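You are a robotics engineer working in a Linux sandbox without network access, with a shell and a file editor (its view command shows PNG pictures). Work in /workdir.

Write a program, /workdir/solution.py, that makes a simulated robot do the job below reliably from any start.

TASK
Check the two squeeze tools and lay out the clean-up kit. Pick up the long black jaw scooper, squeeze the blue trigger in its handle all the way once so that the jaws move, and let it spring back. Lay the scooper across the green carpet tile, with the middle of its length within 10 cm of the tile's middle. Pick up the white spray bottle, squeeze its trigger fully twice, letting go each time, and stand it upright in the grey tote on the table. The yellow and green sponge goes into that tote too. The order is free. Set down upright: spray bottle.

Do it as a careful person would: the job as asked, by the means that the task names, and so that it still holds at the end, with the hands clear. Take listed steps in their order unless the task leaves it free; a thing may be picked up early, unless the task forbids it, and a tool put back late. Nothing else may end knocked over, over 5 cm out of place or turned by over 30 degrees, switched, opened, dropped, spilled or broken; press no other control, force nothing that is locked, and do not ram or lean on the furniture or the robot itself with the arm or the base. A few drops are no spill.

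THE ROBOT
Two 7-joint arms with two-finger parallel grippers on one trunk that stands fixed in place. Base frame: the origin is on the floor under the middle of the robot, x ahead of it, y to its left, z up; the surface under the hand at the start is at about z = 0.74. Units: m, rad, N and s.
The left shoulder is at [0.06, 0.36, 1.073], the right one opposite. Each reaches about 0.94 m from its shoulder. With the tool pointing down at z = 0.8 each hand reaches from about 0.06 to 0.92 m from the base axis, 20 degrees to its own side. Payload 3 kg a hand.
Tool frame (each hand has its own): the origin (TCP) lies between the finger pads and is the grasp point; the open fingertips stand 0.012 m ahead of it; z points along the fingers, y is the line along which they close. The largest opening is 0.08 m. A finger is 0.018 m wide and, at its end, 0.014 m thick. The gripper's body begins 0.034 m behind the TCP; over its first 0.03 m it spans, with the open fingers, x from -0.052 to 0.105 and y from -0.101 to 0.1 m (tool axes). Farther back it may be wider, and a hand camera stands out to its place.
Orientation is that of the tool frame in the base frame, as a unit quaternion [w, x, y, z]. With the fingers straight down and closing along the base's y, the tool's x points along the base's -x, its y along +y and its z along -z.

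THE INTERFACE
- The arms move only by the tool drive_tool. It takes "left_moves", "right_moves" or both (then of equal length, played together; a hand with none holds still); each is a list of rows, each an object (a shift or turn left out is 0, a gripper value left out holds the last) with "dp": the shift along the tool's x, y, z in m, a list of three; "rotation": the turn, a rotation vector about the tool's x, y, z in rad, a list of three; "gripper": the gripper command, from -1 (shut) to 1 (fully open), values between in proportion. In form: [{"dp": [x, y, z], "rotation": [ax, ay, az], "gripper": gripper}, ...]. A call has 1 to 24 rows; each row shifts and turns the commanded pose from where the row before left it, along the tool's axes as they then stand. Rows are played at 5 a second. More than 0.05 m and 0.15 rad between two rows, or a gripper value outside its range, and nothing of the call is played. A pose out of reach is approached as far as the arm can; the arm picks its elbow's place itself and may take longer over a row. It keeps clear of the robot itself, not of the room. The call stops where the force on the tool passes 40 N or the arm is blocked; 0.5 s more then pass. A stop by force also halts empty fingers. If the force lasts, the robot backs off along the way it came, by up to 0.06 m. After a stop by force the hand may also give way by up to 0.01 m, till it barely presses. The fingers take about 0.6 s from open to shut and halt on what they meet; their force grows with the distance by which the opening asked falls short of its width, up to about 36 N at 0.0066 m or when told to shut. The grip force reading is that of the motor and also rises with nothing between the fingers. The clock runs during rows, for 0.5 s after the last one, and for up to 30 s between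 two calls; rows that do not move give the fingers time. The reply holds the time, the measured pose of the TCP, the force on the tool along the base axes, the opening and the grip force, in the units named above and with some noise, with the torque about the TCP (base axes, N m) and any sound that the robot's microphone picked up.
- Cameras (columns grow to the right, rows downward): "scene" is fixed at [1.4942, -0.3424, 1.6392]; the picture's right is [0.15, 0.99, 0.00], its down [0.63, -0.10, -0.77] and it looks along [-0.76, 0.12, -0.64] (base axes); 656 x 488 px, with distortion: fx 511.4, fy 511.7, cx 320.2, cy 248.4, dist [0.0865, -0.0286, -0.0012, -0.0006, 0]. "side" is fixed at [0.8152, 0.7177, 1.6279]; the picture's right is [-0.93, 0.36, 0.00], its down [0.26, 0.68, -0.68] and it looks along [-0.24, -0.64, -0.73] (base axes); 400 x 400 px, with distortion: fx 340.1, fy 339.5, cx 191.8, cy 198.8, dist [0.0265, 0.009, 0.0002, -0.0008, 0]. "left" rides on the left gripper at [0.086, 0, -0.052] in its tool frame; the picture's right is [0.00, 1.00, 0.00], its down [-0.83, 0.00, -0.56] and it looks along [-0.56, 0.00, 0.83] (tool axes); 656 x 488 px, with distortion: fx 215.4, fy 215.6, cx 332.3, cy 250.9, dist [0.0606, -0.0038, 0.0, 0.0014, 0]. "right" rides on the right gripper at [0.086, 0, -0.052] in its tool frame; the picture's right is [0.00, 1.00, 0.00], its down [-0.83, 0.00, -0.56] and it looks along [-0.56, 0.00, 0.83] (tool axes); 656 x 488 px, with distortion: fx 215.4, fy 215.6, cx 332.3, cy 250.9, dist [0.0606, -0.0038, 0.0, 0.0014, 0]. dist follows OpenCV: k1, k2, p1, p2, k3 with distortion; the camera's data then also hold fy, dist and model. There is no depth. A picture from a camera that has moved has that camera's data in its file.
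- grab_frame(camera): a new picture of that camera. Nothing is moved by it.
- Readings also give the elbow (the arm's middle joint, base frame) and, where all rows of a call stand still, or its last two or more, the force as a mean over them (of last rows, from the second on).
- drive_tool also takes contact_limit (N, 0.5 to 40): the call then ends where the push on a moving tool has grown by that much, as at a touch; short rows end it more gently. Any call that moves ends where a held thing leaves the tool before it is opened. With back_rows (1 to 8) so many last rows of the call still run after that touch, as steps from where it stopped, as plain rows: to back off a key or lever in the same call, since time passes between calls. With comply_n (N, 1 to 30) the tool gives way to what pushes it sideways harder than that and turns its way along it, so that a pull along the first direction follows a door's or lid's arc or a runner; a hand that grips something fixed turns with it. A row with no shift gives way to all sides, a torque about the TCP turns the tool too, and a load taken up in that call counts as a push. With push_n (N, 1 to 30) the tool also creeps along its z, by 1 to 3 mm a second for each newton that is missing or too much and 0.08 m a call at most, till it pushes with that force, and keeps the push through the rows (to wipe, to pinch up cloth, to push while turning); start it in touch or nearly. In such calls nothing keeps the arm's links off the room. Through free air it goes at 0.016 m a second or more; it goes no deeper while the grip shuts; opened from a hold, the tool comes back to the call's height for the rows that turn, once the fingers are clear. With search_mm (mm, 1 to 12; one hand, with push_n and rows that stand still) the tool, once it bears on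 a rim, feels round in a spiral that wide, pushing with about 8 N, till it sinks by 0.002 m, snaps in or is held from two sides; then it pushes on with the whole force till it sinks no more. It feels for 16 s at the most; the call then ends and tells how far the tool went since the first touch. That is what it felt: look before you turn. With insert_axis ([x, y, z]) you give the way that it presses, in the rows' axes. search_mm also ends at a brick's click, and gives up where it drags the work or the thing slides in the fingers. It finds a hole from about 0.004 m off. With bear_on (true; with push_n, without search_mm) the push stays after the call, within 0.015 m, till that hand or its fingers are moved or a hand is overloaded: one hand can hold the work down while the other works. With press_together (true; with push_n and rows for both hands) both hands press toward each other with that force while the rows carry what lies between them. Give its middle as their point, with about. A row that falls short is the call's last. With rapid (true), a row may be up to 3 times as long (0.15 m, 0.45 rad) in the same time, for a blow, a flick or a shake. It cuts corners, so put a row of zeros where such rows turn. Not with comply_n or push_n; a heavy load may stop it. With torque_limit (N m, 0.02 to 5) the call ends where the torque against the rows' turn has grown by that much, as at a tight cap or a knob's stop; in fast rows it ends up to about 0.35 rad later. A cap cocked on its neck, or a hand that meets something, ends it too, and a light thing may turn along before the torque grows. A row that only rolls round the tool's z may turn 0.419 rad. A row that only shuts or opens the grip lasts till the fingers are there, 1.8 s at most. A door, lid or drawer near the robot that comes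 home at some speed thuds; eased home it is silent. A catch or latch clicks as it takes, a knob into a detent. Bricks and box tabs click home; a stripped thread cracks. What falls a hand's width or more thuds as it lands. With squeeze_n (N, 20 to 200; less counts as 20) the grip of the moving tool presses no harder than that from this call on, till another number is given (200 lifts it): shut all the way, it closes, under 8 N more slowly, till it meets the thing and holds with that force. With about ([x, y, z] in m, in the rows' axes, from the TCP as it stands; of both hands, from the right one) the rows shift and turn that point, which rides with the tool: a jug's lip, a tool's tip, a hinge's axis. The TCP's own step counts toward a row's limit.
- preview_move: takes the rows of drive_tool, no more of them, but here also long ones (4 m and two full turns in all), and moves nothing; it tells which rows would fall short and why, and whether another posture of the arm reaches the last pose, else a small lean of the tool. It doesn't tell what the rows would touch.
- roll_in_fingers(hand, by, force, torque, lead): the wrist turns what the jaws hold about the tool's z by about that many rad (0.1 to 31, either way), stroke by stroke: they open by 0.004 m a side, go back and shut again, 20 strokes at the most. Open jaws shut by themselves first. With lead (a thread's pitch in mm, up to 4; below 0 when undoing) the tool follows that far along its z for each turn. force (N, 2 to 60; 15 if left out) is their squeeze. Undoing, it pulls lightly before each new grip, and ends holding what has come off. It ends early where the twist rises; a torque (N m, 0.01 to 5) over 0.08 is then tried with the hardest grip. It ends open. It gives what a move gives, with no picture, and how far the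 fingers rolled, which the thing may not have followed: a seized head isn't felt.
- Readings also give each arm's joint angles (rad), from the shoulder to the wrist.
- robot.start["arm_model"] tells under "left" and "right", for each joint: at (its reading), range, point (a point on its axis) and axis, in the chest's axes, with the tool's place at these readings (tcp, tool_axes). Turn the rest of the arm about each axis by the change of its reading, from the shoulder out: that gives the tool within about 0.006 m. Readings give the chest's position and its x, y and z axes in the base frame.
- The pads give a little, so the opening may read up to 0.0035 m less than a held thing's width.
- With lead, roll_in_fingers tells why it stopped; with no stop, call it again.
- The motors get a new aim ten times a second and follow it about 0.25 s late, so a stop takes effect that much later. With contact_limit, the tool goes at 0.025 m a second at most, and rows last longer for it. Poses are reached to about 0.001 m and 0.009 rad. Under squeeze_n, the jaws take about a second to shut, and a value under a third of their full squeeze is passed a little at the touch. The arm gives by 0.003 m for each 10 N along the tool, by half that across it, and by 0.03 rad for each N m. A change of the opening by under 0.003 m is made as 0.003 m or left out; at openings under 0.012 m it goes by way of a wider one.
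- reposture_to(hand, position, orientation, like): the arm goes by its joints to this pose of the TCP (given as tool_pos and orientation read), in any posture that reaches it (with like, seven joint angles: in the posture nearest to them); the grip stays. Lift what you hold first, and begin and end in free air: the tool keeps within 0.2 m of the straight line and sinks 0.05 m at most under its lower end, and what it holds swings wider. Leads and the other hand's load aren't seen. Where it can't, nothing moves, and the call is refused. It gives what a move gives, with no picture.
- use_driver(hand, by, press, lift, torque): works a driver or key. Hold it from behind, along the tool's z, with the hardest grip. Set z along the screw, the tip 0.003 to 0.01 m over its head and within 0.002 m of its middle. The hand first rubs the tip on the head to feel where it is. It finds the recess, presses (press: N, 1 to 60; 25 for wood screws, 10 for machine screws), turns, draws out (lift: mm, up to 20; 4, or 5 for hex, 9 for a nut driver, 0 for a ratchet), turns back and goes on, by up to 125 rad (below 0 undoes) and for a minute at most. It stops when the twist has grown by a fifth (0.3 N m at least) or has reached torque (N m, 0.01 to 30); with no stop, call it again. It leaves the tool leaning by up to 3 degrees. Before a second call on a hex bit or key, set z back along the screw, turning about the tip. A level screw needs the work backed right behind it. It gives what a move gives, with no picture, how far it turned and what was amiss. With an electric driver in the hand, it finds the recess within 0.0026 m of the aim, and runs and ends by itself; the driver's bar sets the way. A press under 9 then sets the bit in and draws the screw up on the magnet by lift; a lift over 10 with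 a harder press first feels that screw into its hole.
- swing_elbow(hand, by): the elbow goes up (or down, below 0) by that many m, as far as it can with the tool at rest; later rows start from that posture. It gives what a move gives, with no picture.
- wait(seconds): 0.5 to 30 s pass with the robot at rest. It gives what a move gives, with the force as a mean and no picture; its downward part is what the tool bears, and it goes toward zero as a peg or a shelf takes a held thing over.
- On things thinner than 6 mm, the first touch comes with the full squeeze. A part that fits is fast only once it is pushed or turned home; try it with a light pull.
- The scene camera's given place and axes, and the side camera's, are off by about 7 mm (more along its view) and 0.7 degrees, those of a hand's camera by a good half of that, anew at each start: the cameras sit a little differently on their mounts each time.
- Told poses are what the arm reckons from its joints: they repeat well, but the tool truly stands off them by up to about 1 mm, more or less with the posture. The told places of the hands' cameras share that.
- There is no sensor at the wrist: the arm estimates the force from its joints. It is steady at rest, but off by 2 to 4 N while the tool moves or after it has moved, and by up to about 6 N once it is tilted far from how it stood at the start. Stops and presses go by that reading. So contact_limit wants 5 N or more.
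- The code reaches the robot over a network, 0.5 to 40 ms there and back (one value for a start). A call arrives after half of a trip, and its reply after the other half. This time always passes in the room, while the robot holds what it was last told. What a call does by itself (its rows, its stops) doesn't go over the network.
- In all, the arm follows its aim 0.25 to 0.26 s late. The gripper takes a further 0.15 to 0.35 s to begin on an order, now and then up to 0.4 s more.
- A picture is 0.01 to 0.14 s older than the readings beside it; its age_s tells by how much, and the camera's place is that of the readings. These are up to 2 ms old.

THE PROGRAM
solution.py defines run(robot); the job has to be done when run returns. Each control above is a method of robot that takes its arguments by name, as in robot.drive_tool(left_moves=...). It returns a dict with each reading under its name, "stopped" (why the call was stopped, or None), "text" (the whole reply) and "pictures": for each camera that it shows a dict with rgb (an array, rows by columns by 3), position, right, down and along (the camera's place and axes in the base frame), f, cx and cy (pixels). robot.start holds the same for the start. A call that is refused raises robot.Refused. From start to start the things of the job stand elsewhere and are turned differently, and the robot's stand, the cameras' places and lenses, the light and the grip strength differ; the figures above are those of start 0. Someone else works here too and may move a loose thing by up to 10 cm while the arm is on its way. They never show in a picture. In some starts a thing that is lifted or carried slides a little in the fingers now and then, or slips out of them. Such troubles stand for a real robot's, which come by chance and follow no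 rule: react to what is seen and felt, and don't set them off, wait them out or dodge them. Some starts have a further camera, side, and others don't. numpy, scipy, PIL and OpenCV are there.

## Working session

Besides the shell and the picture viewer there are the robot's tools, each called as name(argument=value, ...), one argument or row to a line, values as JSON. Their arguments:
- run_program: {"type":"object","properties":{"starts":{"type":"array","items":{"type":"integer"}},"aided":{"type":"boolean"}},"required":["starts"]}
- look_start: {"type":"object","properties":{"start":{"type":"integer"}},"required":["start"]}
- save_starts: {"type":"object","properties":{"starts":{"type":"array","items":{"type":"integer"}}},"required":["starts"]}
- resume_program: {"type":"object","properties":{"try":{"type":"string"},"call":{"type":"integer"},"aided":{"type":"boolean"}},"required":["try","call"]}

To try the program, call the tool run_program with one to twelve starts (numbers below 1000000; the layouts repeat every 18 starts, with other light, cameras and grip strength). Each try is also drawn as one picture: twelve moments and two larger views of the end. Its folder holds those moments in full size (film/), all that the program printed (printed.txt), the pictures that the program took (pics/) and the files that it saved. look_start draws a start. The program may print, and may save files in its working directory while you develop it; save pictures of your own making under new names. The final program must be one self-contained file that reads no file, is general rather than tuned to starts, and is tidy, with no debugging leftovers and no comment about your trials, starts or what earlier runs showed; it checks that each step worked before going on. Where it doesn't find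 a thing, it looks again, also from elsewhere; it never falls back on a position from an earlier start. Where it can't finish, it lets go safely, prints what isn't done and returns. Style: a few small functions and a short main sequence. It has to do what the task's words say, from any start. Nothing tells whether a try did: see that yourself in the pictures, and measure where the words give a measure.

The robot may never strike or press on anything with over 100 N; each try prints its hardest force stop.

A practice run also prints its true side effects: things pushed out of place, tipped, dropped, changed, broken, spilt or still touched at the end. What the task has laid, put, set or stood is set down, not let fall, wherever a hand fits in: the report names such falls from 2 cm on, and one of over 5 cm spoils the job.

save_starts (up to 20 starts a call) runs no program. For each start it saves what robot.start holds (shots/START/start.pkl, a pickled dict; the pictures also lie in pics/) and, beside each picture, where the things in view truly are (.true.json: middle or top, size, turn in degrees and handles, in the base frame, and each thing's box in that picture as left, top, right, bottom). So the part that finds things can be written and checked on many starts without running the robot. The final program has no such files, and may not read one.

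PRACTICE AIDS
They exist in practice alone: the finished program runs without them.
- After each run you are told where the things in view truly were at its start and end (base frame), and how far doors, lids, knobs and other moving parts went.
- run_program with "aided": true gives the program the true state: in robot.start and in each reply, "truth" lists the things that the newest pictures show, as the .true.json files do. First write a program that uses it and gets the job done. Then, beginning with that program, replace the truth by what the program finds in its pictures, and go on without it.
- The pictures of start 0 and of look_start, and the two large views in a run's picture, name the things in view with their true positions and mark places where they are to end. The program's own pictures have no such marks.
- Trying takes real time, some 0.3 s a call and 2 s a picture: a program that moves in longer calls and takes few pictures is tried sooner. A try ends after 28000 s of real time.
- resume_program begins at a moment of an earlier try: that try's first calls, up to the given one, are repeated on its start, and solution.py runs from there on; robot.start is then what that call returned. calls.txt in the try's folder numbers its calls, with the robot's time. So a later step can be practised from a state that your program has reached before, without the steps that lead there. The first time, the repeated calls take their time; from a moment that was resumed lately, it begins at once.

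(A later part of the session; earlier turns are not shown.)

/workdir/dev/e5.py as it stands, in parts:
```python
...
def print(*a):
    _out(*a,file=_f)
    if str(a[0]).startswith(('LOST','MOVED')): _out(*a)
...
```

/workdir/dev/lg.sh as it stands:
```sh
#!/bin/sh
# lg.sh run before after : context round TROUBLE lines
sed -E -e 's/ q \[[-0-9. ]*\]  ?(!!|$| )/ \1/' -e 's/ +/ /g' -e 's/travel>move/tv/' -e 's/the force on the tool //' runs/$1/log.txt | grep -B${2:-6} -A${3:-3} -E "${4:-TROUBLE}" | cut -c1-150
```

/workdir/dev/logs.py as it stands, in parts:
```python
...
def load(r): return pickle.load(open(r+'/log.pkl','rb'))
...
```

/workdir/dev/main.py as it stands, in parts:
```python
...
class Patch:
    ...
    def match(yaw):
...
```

```bash
cd /workdir; dev/lg.sh 017_start30 8 1 | head -42; echo; dev/lg.sh 017_start30 0 0 'do_scooper>(take|carry|set_down)|find scooper' | grep -v '^--' | head -30
```

```text
 93.2 #43 l do_bottle>fetch_bottle>carry>move [ 0.461 -0.103 1.055] w0.0239 g21 F [-1 0 -7] 
 94.3 #44 l do_bottle>fetch_bottle>carry>move [ 0.42 -0.16 1.053] w0.0239 g21 F [-1 0 -7] 
 96.5 #45 l do_bottle>fetch_bottle>carry>move [ 0.419 -0.16 1.054] w0.0239 g21 F [ 0 0 -7] 
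 100.4 #46 r do_bottle>check_bottle>tv [ 0.436 -0.38 1.093] w0.0799 g0 F [1 1 1] 
 102.1 #47 r do_bottle>check_bottle>inspect_bottle>move [ 0.434 -0.281 1.015] w0.0799 g0 F [0 0 1] 
 102.1 #48 pic 10 right do_bottle>check_bottle>inspect_bottle>look
 102.1 fit xzY d [0.662 0. 0.463] rot [ 0. -0.2 -0. ] q0.37
 102.9 #49 r do_bottle>check_bottle>move [ 0.434 -0.265 1.014] w0.0799 g0 F [1 0 1] !! the held thing left the tool; the commanded pose 
 102.9 TROUBLE stopped in row 2 (left hand): the held thing left the tool; the commanded pose is now the measured one
 104.6 #50 r survey>withdraw>withdraw>grip [ 0.434 -0.265 1.014] w0.0799 g0 F [1 0 0] 
--
 158.0 find fallen bottle [0.44 0.071] 100 moved 0.002 margin 0.35 q 0.55 other 0.12
 159.1 #79 l do_bottle>raise_bottle>approach>tv [0.439 0.071 1.09 ] w0.0799 g0 F [0 0 0] 
 159.8 #80 l do_bottle>raise_bottle>approach>tv [0.44 0.071 1.09 ] w0.0799 g0 F [ 0 -2 1] 
 161.1 #81 l do_bottle>raise_bottle>approach>tv [0.441 0.071 0.949] w0.0799 g0 F [-1 0 0] 
 161.1 #82 pic 18 left do_bottle>raise_bottle>approach>look
 161.1 find fallen bottle [0.439 0.071] 100 moved 0.001 margin 0.29 q 0.49 other 0.10
 163.7 #83 l do_bottle>raise_bottle>grip [0.44 0.071 0.949] w0.0459 g0 F [-1 0 0] 
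 167.3 #84 l do_bottle>raise_bottle>take>take>move [0.441 0.07 0.885] w0.0459 g0 F [0 0 0] !! changed by as much as was 
 167.3 TROUBLE stopped in row 3 (left hand): changed by as much as was asked; the commanded pose now lies on the row's line, as far along as the tool 
 169.4 #85 l survey>withdraw>withdraw>grip [0.44 0.071 0.885] w0.0760 g0 F [-2 1 3] 
--
 210.5 find fallen bottle [0.44 0.071] 100 moved 0.004 margin 0.34 q 0.55 other 0.12
 211.6 #109 l do_bottle>raise_bottle>approach>tv [0.44 0.073 1.09 ] w0.0799 g0 F [-2 0 0] 
 212.3 #110 l do_bottle>raise_bottle>approach>tv [0.44 0.071 1.09 ] w0.0799 g0 F [-2 -1 0] 
 213.6 #111 l do_bottle>raise_bottle>approach>tv [0.439 0.071 0.95 ] w0.0799 g0 F [-1 1 0] 
 213.6 #112 pic 26 left do_bottle>raise_bottle>approach>look
 213.6 find fallen bottle [0.44 0.071] 100 moved 0.001 margin 0.30 q 0.50 other 0.10
 216.2 #113 l do_bottle>raise_bottle>grip [0.439 0.071 0.949] w0.0459 g0 F [-1 0 0] 
 219.7 #114 l do_bottle>raise_bottle>take>take>move [0.44 0.07 0.885] w0.0459 g0 F [-2 0 1] !! changed by as much as was 
 219.7 TROUBLE stopped in row 3 (left hand): changed by as much as was asked; the commanded pose now lies on the row's line, as far along as the tool 
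 221.8 #115 l survey>withdraw>withdraw>grip [0.44 0.07 0.886] w0.0760 g0 F [0 0 2] 
--
 262.3 find fallen bottle [0.439 0.071] 100 moved 0.001 margin 0.33 q 0.54 other 0.13
 263.3 #139 l do_bottle>raise_bottle>approach>tv [0.44 0.073 1.09 ] w0.0799 g0 F [-1 0 0] 
 264.2 #140 l do_bottle>raise_bottle>approach>tv [0.44 0.071 1.09 ] w0.0799 g0 F [ 0 -1 0] 
 266.5 #141 l do_bottle>raise_bottle>approach>tv [0.437 0.07 0.949] w0.0799 g0 F [1 1 0] 
 266.5 #142 pic 34 left do_bottle>raise_bottle>approach>look
 266.5 find fallen bottle [0.44 0.072] 100 moved 0.001 margin 0.29 q 0.49 other 0.10
 269.2 #143 l do_bottle>raise_bottle>grip [0.437 0.07 0.949] w0.0459 g0 F [1 1 0] 
 272.8 #144 l do_bottle>raise_bottle>take>take>move [0.439 0.07 0.885] w0.0459 g0 F [-4 3 7] !! changed by as much as was 
 272.8 TROUBLE stopped in row 3 (left hand): changed by as much as was asked; the commanded pose now lies on the row's line, as far along as the tool 

 31.4 find scooper [ 0.685 -0.434] 92 margin 0.24 q 0.48 other 0.17
 148.0 find scooper [ 0.683 -0.435] 92 moved 0.002 margin 0.27 q 0.48 other 0.14
 200.7 find scooper [ 0.686 -0.435] 92 moved 0.003 margin 0.30 q 0.50 other 0.14
 253.8 find scooper [ 0.684 -0.434] 92 moved 0.002 margin 0.28 q 0.49 other 0.17
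 308.2 find scooper [ 0.684 -0.435] 93 moved 0.002 margin 0.28 q 0.48 other 0.14
 360.3 find scooper [ 0.688 -0.435] 92 moved 0.004 margin 0.28 q 0.48 other 0.14
 412.6 find scooper [ 0.684 -0.434] 92 moved 0.004 margin 0.28 q 0.48 other 0.16
 421.0 find scooper [ 0.686 -0.434] 92 moved 0.002 margin 0.25 q 0.39 other 0.12
 432.4 #230 r do_scooper>take>take>move [ 0.688 -0.495 0.826] w0.0400 g0 F [-1 0 1] 
 434.3 #231 r do_scooper>take>take>move [ 0.688 -0.495 0.79 ] w0.0400 g0 F [-2 -2 1] 
 436.6 #232 r do_scooper>take>take>grip [ 0.688 -0.495 0.79 ] w0.0099 g21 F [-1 -3 1] 
 438.8 #233 r do_scooper>carry>move [ 0.688 -0.495 0.9 ] w0.0099 g21 F [ 0 -1 -6] 
 440.9 #234 r do_scooper>carry>move [ 0.49 -0.522 0.9 ] w0.0099 g22 F [ 1 0 -4] 
 475.3 #257 r do_scooper>carry>move [ 0.524 -0.465 0.871] w0.0101 g20 F [-1 -2 -4] 
 477.9 #258 r do_scooper>set_down>carry>move [ 0.524 -0.465 0.822] w0.0103 g21 F [-1 0 -4] 
 479.2 #259 r do_scooper>set_down [ 0.524 -0.465 0.812] w0.0104 g21 F [ 0 0 -4] !! changed by as much as was 
 480.1 #260 r do_scooper>set_down [ 0.524 -0.465 0.812] w0.0104 g21 F [ 0 0 -3] !! changed by as much as was 
 482.3 #261 r do_scooper>set_down>grip [ 0.524 -0.465 0.812] w0.0394 g0 F [-1 1 0] 
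 519.9 find scooper [ 0.524 -0.396] 90 moved 0.007 margin 0.00 q 0.20 other 0.12
 570.4 find scooper [ 0.533 -0.408] 88 moved 0.015 margin -0.05 q 0.19 other 0.13
 626.4 find scooper [ 0.531 -0.41 ] 88 moved 0.016 margin -0.05 q 0.19 other 0.12
 678.8 find scooper [ 0.526 -0.395] 90 moved 0.002 margin -0.05 q 0.17 other 0.12
 730.9 find scooper [ 0.533 -0.41 ] 89 moved 0.017 margin -0.06 q 0.18 other 0.13
 780.2 find scooper [ 0.526 -0.392] 90 moved 0.004 margin 0.01 q 0.21 other 0.11
 834.7 find scooper [ 0.527 -0.395] 89 moved 0.003 margin -0.02 q 0.20 other 0.12
```

View /workdir/runs/017_start30/film.png

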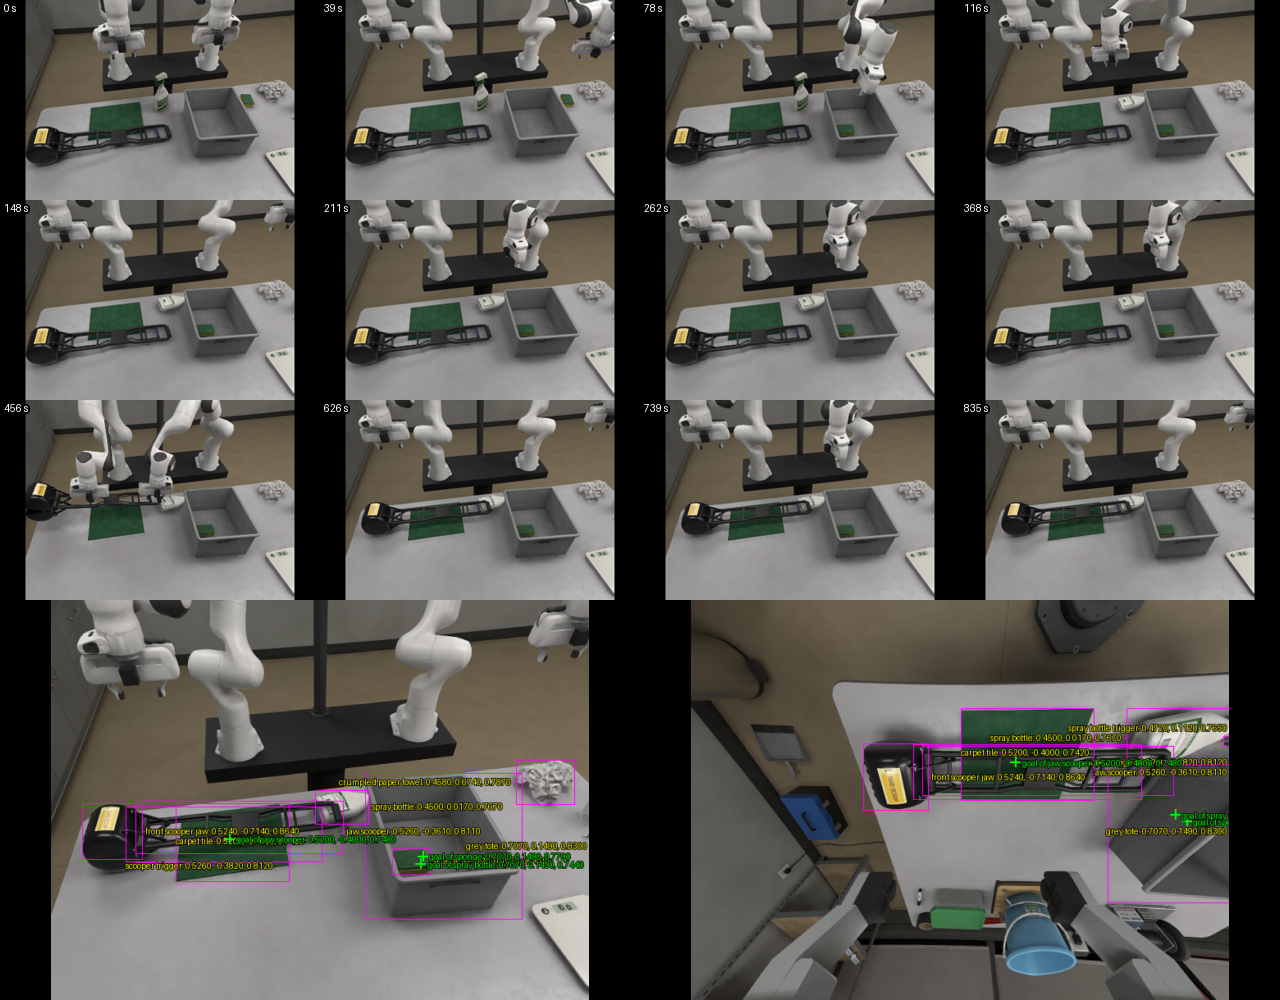

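```bash
cd /workdir; for s in 7 28; do grep -B4 TROUBLE runs/017_start$s/log.txt | cut -c1-170 | sed -E 's/ +/ /g'; done; dev/lg.sh 017_start31 5 0; dev/lg.sh 017_start31 0 0 'find sp|find fal' | grep -v '^--'; dev/lg.sh 017_start11 0 0 'find (tile|scoo)' | grep -v '^--'
```

```text
 234.2 #118 l do_scooper>check_scooper>move [ 0.406 -0.095 0.882] w0.0800 g0 F [ 0 -10 0] q [ 1. 0.4 -0.1 2. -0.1 0.9 1. ] 
 235.3 #119 l do_scooper>check_scooper>move [ 0.407 -0.106 0.885] w0.0800 g0 F [ 0 0 -1] q [ 1. 0.4 -0.1 2. -0.1 0.9 1. ] 
 237.0 #120 l do_scooper>check_scooper>move [ 0.407 -0.108 0.919] w0.0800 g0 F [-1 0 -1] q [ 1. 0.4 -0.1 1.9 -0.1 1. 1. ] 
 239.9 #121 l do_scooper>look_from>travel>move [ 0.407 -0.108 1.032] w0.0800 g0 F [ 0 0 -1] q [-0.1 0.7 1.3 1.8 -0.7 1.4 1.4] 
 239.9 TROUBLE the left hand fell short of its goal
 117.0 #50 l do_bottle>fetch_bottle>approach>travel>move [ 0.461 -0.128 1.106] w0.0798 g0 F [ 1 0 -1] q [ 2.9 -0.7 -1.6 1.8 -1. 1.3 -1.5] 
 117.0 #51 pic 10 left do_bottle>fetch_bottle>approach>look
 117.0 find spray bottle [ 0.421 -0.157] 180 moved 0.003 margin 0.30 q 0.50 other 0.24
 118.7 #52 l do_bottle>fetch_bottle>take>take>move [ 0.46 -0.129 1.105] w0.0798 g0 F [0 0 0] q [ 2.9 -0.7 -1.6 1.8 -1. 1.3 -1.5] 
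 118.7 TROUBLE the left hand fell short of its goal
--
 159.8 #72 l do_bottle>fetch_bottle>approach>travel>move [ 0.426 -0.135 1.112] w0.0798 g0 F [0 0 1] q [ 2.9 -0.6 -1.6 1.8 -1. 1.3 -1.5] 
 159.8 #73 pic 17 left do_bottle>fetch_bottle>approach>look
 159.8 find spray bottle [ 0.421 -0.157] 179 moved 0.002 margin 0.29 q 0.50 other 0.21
 160.7 #74 l do_bottle>fetch_bottle>take>take>move [ 0.426 -0.135 1.111] w0.0798 g0 F [0 0 0] q [ 2.9 -0.6 -1.6 1.9 -1. 1.3 -1.5] 
 160.7 TROUBLE the left hand fell short of its goal
 33.1 find tile [ 0.427 -0.402] 90 margin 0.29 q 0.54 other 0.34
 33.1 find scooper [ 0.589 -0.436] 91 margin 0.24 q 0.48 other 0.14
 33.1 find sponge [0.522 0.369] 125 margin -0.02 q 0.32 other 0.23
 33.1 find spray bottle [0.297 0.095] 129 margin 0.28 q 0.58 other 0.26
 33.1 find fallen bottle [ 0.343 -0.483] 180 margin -0.14 q 0.16 other 0.15
 33.1 TROUBLE the sponge is not to be seen
--
 115.7 find spray bottle [0.295 0.097] 128 moved 0.003 margin 0.11 q 0.32 other 0.14
 119.6 #56 l do_bottle>fetch_bottle>take>take>move [0.294 0.096 1.029] w0.0798 g0 F [0 0 3] 
 121.5 #57 l do_bottle>fetch_bottle>take>take>move [0.295 0.096 0.994] w0.0798 g0 F [-1 -1 2] 
 124.1 #58 l do_bottle>fetch_bottle>take>take>grip [0.295 0.096 0.994] w0.0242 g27 F [-1 -1 2] 
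 125.4 #59 l do_bottle>fetch_bottle>carry>move [0.295 0.097 1.053] w0.0000 g21 F [0 0 1] !! the held thing left the tool; the commanded pose 
 125.4 TROUBLE stopped in row 5 (left hand): the held thing left the tool; the commanded pose is now the measured one
 33.1 find sponge [0.522 0.369] 125 margin -0.02 q 0.32 other 0.23
 33.1 find spray bottle [0.297 0.095] 129 margin 0.28 q 0.58 other 0.26
 33.1 find fallen bottle [ 0.343 -0.483] 180 margin -0.14 q 0.16 other 0.15
 63.8 find sponge [0.521 0.368] 124 margin 0.08 q 0.42 other 0.15
 63.8 find spray bottle [0.297 0.095] 127 moved 0.000 margin 0.30 q 0.56 other 0.17
 63.8 find fallen bottle [ 0.342 -0.501] -165 margin -0.14 q 0.16 other 0.12
 72.8 find sponge [0.52 0.37] 123 moved 0.003 margin 0.27 q 0.54 other 0.28
 112.5 find sponge [0.687 0.107] 94 moved 0.002 margin 0.28 q 0.52 other 0.25
 115.7 find spray bottle [0.295 0.097] 128 moved 0.003 margin 0.11 q 0.32 other 0.14
 161.6 find sponge [0.691 0.106] 95 moved 0.004 margin 0.26 q 0.58 other 0.15
 161.6 find spray bottle [0.296 0.095] 125 margin 0.27 q 0.57 other 0.23
 161.6 find fallen bottle [0.699 0.113] -167 margin -0.13 q 0.17 other 0.16
 170.5 find spray bottle [0.295 0.098] 128 moved 0.002 margin 0.23 q 0.43 other 0.14
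 245.1 find spray bottle [0.583 0.069] 93 moved 0.005 margin 0.34 q 0.54 other 0.12
 349.8 find sponge [0.693 0.11 ] 94 moved 0.005 margin 0.11 q 0.41 other 0.21
 349.8 find spray bottle [0.583 0.069] 93 moved 0.000 margin 0.35 q 0.62 other 0.16
 349.8 find fallen bottle [0.701 0.113] -169 margin -0.12 q 0.18 other 0.15
 34.4 find tile [ 0.44 -0.324] 93 margin 0.36 q 0.61 other 0.32
 34.4 find scooper [ 0.686 -0.492] 92 margin 0.27 q 0.51 other 0.17
 168.9 find scooper [ 0.687 -0.487] 92 moved 0.005 margin 0.28 q 0.42 other 0.13
 221.5 find tile [ 0.437 -0.325] 93 moved 0.003 margin 0.30 q 0.45 other 0.29
 270.4 find tile [ 0.502 -0.382] 91 moved 0.086 margin 0.25 q 0.46 other 0.37
 270.4 find scooper [ 0.439 -0.33 ] 90 moved 0.006 margin 0.20 q 0.40 other 0.10
 279.4 find scooper [ 0.438 -0.328] 89 moved 0.003 margin 0.18 q 0.32 other 0.11
 300.8 find tile [ 0.499 -0.383] 91 moved 0.003 margin 0.31 q 0.46 other 0.31
 347.6 find tile [ 0.506 -0.382] 92 moved 0.007 margin 0.30 q 0.51 other 0.28
 347.6 find scooper [ 0.499 -0.389] 90 moved 0.006 margin 0.14 q 0.34 other 0.10
```

```bash
cd /workdir; grep -E '^ *[0-9.]+ #[0-9]+ l ' runs/017_start28/log.txt | sed -E 's/ +/ /g; s/ w0.*F \[[^]]*\]//; s/travel>move/tv/' | head -52 | cut -c1-130; python - <<'E'
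import re,glob,numpy as np
for f in sorted(glob.glob('/workdir/runs/017*/log.txt')):
    out={'l':[], 'r':[]}
    for l in open(f):
        m=re.match(r' *[\d.]+ #\d+ ([lr]) (\S+) .* q \[([^]]*)\]',l)
        if m: out[m[1]].append([float(x) for x in m[3].split()])
    print(f.split('/')[-2],*[(h,'q1',np.array(v)[:,0].min(),np.array(v)[:,0].max(),'q3',np.array(v)[:,2].min(),np.array(v)[:,2].max(), 'end',v[-1][2]) for h,v in out.items()] if 0 else [h+' q1 %.1f..%.1f q3 %.1f..%.1f end %.1f'%(np.array(v)[:,0].min(),np.array(v)[:,0].max(),np.array(v)[:,2].min(),np.array(v)[:,2].max(),v[-1][2]) for h,v in out.items()])
E
python - <<'E'
import pickle
s=pickle.load(open('/workdir/shots/0/start.pkl','rb'))
print([ (round(j['range'][0],2),round(j['range'][1],2)) for j in s['arm_model']['left']['joints']] if 'joints' in s['arm_model']['left'] else s['arm_model']['left'].keys())
E
```

```text
 1.8 #1 l survey>withdraw>withdraw>grip [0.617 0.187 1.161] q [ 0.2 0.1 0.1 1.8 -0. 1.3 0.3] 
 4.3 #2 l survey>withdraw>withdraw [0.419 0.55 1.2 ] q [-0.1 -0.5 -0.3 2.2 -0.2 1.4 -0.3] 
 22.2 #13 l survey>look_from>tv [0.686 0.131 1.248] q [ 0.3 0.4 0.1 1. -0.1 1.7 0.4] 
 24.3 #15 l survey>look_from>tv [0.478 0. 1.218] q [0.4 0.2 0.2 1.4 0.2 1.9 0.7] 
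 27.6 #17 l survey>look_from>tv [0.48 0.419 1.218] q [ 0. -0.2 -0.1 1.8 -0.1 1.9 -0.1] 
 30.1 #19 l survey>withdraw>grip [0.48 0.42 1.218] q [ 0. -0.2 -0.1 1.8 -0.1 1.9 -0.1] 
 31.6 #20 l survey>withdraw [0.419 0.55 1.199] q [-0. -0.5 -0.3 2.2 -0.2 1.4 -0.3] 
 42.9 #21 l do_sponge>fetch_bottle>approach>tv [0.448 0.113 1.109] q [ 0.8 -0.4 -0.1 2.4 -0.4 0.9 -1.9] 
 46.8 #23 l do_sponge>fetch_bottle>take>take>move [0.446 0.114 1.029] q [ 0.8 -0.2 -0.3 2.4 -0.1 0.9 -2.1] 
 48.7 #24 l do_sponge>fetch_bottle>take>take>move [0.446 0.114 0.994] q [ 0.8 -0.2 -0.3 2.5 -0.1 0.8 -2.1] 
 51.0 #25 l do_sponge>fetch_bottle>take>take>grip [0.446 0.114 0.994] q [ 0.8 -0.2 -0.3 2.5 -0.1 0.8 -2.1] 
 52.3 #26 l do_sponge>fetch_bottle>carry>move [0.446 0.114 1.053] q [ 0.8 -0.3 -0.2 2.4 -0.1 1. -2.1] 
 55.2 #27 l do_sponge>fetch_bottle>carry>move [ 0.418 -0.16 1.053] q [ 1. 0.3 -0.1 1.8 0. 1.1 -1.8] 
 59.8 #28 l do_sponge>fetch_bottle>carry>move [ 0.421 -0.16 1.054] q [ 1.3 0.3 -0.3 1.8 0.1 1.1 0.9] 
 61.6 #29 l do_sponge>set_down>carry>move [ 0.42 -0.161 1.024] q [ 1.3 0.3 -0.3 1.8 0.1 1.1 0.9] 
 63.9 #30 l do_sponge>set_down [ 0.421 -0.16 0.995] q [ 1.3 0.3 -0.3 1.8 0.1 1. 0.9] !! the force on the tool changed by as much a
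 64.9 #31 l do_sponge>set_down [ 0.42 -0.16 0.994] q [ 1.3 0.3 -0.3 1.8 0.1 1. 0.9] !! the force on the tool changed by as much as
 67.4 #32 l do_sponge>set_down>grip [ 0.421 -0.16 0.994] q [ 1.3 0.3 -0.3 1.8 0.1 1. 0.9] 
 68.6 #33 l do_sponge>approach>tv [ 0.42 -0.16 1.09] q [ 1.2 0.3 -0.3 1.7 0.1 1.2 0.9] 
 72.9 #34 l do_sponge>approach>tv [0.461 0.341 1.091] q [ 1. -0.8 -0.8 2.5 -0.8 1.2 -1.6] 
 73.6 #35 l do_sponge>approach>tv [0.461 0.341 1.06 ] q [ 1. -0.7 -0.8 2.6 -0.8 1.1 -1.6] 
 84.8 #37 l do_sponge>take>take>move [0.464 0.34 0.799] q [ 2. -0.5 -2.2 2.6 -1. 0.4 -1.5] 
 86.7 #38 l do_sponge>take>take>move [0.462 0.34 0.763] q [ 2.2 -0.6 -2.4 2.6 -1.2 0.4 -1.4] 
 88.8 #39 l do_sponge>take>take>grip [0.461 0.34 0.764] q [ 2.2 -0.6 -2.3 2.6 -1.2 0.4 -1.4] 
 91.2 #40 l do_sponge>carry>move [0.463 0.343 1.07 ] q [ 1. -0.7 -0.9 2.5 -0.6 1.2 -1.8] 
 94.5 #41 l do_sponge>carry>move [0.757 0.093 1.07 ] q [ 2.9 -1. -2. 1.1 -0.7 1.5 -1.2] 
 105.7 #43 l do_sponge>put_in_tote>set_down>carry>move [0.755 0.093 0.808] q [ 2.8 -1.3 -2.2 1.3 -0.9 1.1 -1.2] 
 107.4 #44 l do_sponge>put_in_tote>set_down [0.757 0.092 0.778] q [ 2.9 -1.3 -2.2 1.2 -0.9 1. -1.2] 
 109.5 #45 l do_sponge>put_in_tote>set_down>grip [0.757 0.092 0.778] q [ 2.9 -1.3 -2.2 1.2 -0.9 1.1 -1.2] 
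 111.7 #46 l do_sponge>approach>tv [0.756 0.092 1.091] q [ 2.9 -1.1 -1.8 1. -0.8 1.6 -1.2] 
 112.4 #47 l do_sponge>approach>tv [0.756 0.092 1.09 ] q [ 2.9 -1.2 -1.6 1. -1.1 1.7 -1.1] 
 113.1 #48 l do_sponge>approach>tv [0.756 0.094 1.085] q [ 2.9 -1.2 -1.6 1. -1.1 1.7 -1.1] 
 117.0 #50 l do_bottle>fetch_bottle>approach>tv [ 0.461 -0.128 1.106] q [ 2.9 -0.7 -1.6 1.8 -1. 1.3 -1.5] 
 118.7 #52 l do_bottle>fetch_bottle>take>take>move [ 0.46 -0.129 1.105] q [ 2.9 -0.7 -1.6 1.8 -1. 1.3 -1.5] 
 120.4 #53 l survey>withdraw>withdraw>grip [ 0.46 -0.13 1.105] q [ 2.9 -0.7 -1.6 1.8 -1. 1.3 -1.5] 
 125.7 #54 l survey>withdraw>withdraw [0.42 0.55 1.204] q [ 0.9 -1. -0.9 2.1 -0.7 1.8 0.2] 
 140.8 #63 l survey>look_from>tv [0.711 0.182 1.247] q [ 2.8 -0.7 -2. 0.9 -0.7 1.8 0.5] 
 142.7 #65 l survey>look_from>tv [0.504 0.049 1.217] q [ 2.6 -0.5 -1.7 1.4 -0.2 1.9 0.9] 
 145.3 #67 l survey>look_from>tv [0.502 0.472 1.218] q [ 1.5 -0.7 -1.3 1.7 -0.5 2.1 0.3] 
 147.0 #69 l survey>withdraw>grip [0.502 0.471 1.218] q [ 1.5 -0.7 -1.3 1.7 -0.5 2.1 0.3] 
 148.2 #70 l survey>withdraw [0.42 0.548 1.201] q [ 1. -1.1 -0.9 2.1 -0.8 1.8 0.3] 
 159.1 #71 l do_bottle>fetch_bottle>approach>tv [ 0.425 -0.129 1.113] q [ 2.8 -0.7 -1.5 1.9 -1.1 1.4 -1.4] 
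 159.8 #72 l do_bottle>fetch_bottle>approach>tv [ 0.426 -0.135 1.112] q [ 2.9 -0.6 -1.6 1.8 -1. 1.3 -1.5] 
 160.7 #74 l do_bottle>fetch_bottle>take>take>move [ 0.426 -0.135 1.111] q [ 2.9 -0.6 -1.6 1.9 -1. 1.3 -1.5] 
 162.4 #75 l survey>withdraw>withdraw>grip [ 0.426 -0.135 1.111] q [ 2.9 -0.6 -1.6 1.9 -1. 1.3 -1.5] 
 167.7 #76 l survey>withdraw>withdraw [0.424 0.551 1.198] q [ 0.9 -1. -0.9 2.1 -0.7 1.7 0.2] 
 182.5 #85 l survey>look_from>tv [0.659 0.079 1.248] q [ 2.9 -0.8 -1.7 1. -0.8 1.9 0.8] 
 184.8 #87 l survey>look_from>tv [ 0.455 -0.048 1.22 ] q [ 2.9 -0.8 -1.5 1.3 -0.5 1.9 1.3] 
 187.3 #89 l survey>look_from>tv [0.456 0.369 1.219] q [ 1.8 -1.1 -1. 1.8 -0.6 2.2 0.9] 
 189.1 #91 l survey>withdraw>grip [0.457 0.369 1.219] q [ 1.8 -1.1 -1. 1.8 -0.6 2.2 0.9] 
 190.6 #92 l survey>withdraw [0.421 0.55 1.2 ] q [ 1.4 -1.5 -0.8 2.1 -1. 2.2 0.5] 
 201.3 #93 l do_bottle>fetch_bottle>approach>tv [ 0.426 -0.102 1.114] q [ 2.8 -1.1 -1.3 1.9 -1.3 1.7 -1.3] 
017_start11 l q1 0.0..1.0 q3 -0.5..0.3 end -0.5 r q1 -0.2..0.5 q3 -0.9..0.3 end -0.2
017_start12 l q1 -0.0..1.1 q3 -0.6..0.2 end -0.6 r q1 -0.2..1.0 q3 -1.2..0.2 end -0.2
017_start19 l q1 0.1..1.0 q3 -0.5..0.2 end -0.5 r q1 -0.3..0.6 q3 -0.9..0.3 end -0.2
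017_start22 l q1 0.3..1.7 q3 -1.3..0.3 end -0.8 r q1 -0.2..0.8 q3 -1.0..0.2 end -0.2
017_start23 l q1 -0.2..1.1 q3 -0.5..0.2 end -0.5 r q1 -0.2..0.9 q3 -1.2..0.2 end -0.3
017_start24 l q1 -0.3..0.6 q3 -0.4..1.0 end -0.1 r q1 -0.1..1.6 q3 -1.6..0.1 end -0.3
017_start25 l q1 0.1..1.2 q3 -0.6..0.2 end -0.6 r q1 -0.3..0.8 q3 -1.1..0.2 end -0.2
017_start27 l q1 0.1..1.6 q3 -1.1..0.1 end -0.8 r q1 -0.2..0.8 q3 -1.0..0.2 end -0.2
017_start28 l q1 -0.1..2.9 q3 -2.6..0.2 end -2.6 r q1 -0.2..1.0 q3 -1.2..0.2 end -0.2
017_start30 l q1 0.0..2.9 q3 -2.0..0.1 end -0.7 r q1 -0.4..0.8 q3 -1.1..0.4 end -0.0
017_start31 l q1 -0.1..1.0 q3 -0.6..0.2 end -0.4 r q1 -0.3..0.7 q3 -0.9..0.3 end -0.2
017_start7 l q1 -1.9..1.1 q3 -0.3..2.3 end 2.3 r q1 -0.1..1.8 q3 -2.4..0.2 end -2.4
dict_keys(['at', 'range', 'point', 'axis', 'slides', 'tcp', 'tool_axes'])
```

```bash
cd /workdir; wc -l dev/main.py
```

```text
912 dev/main.py
```

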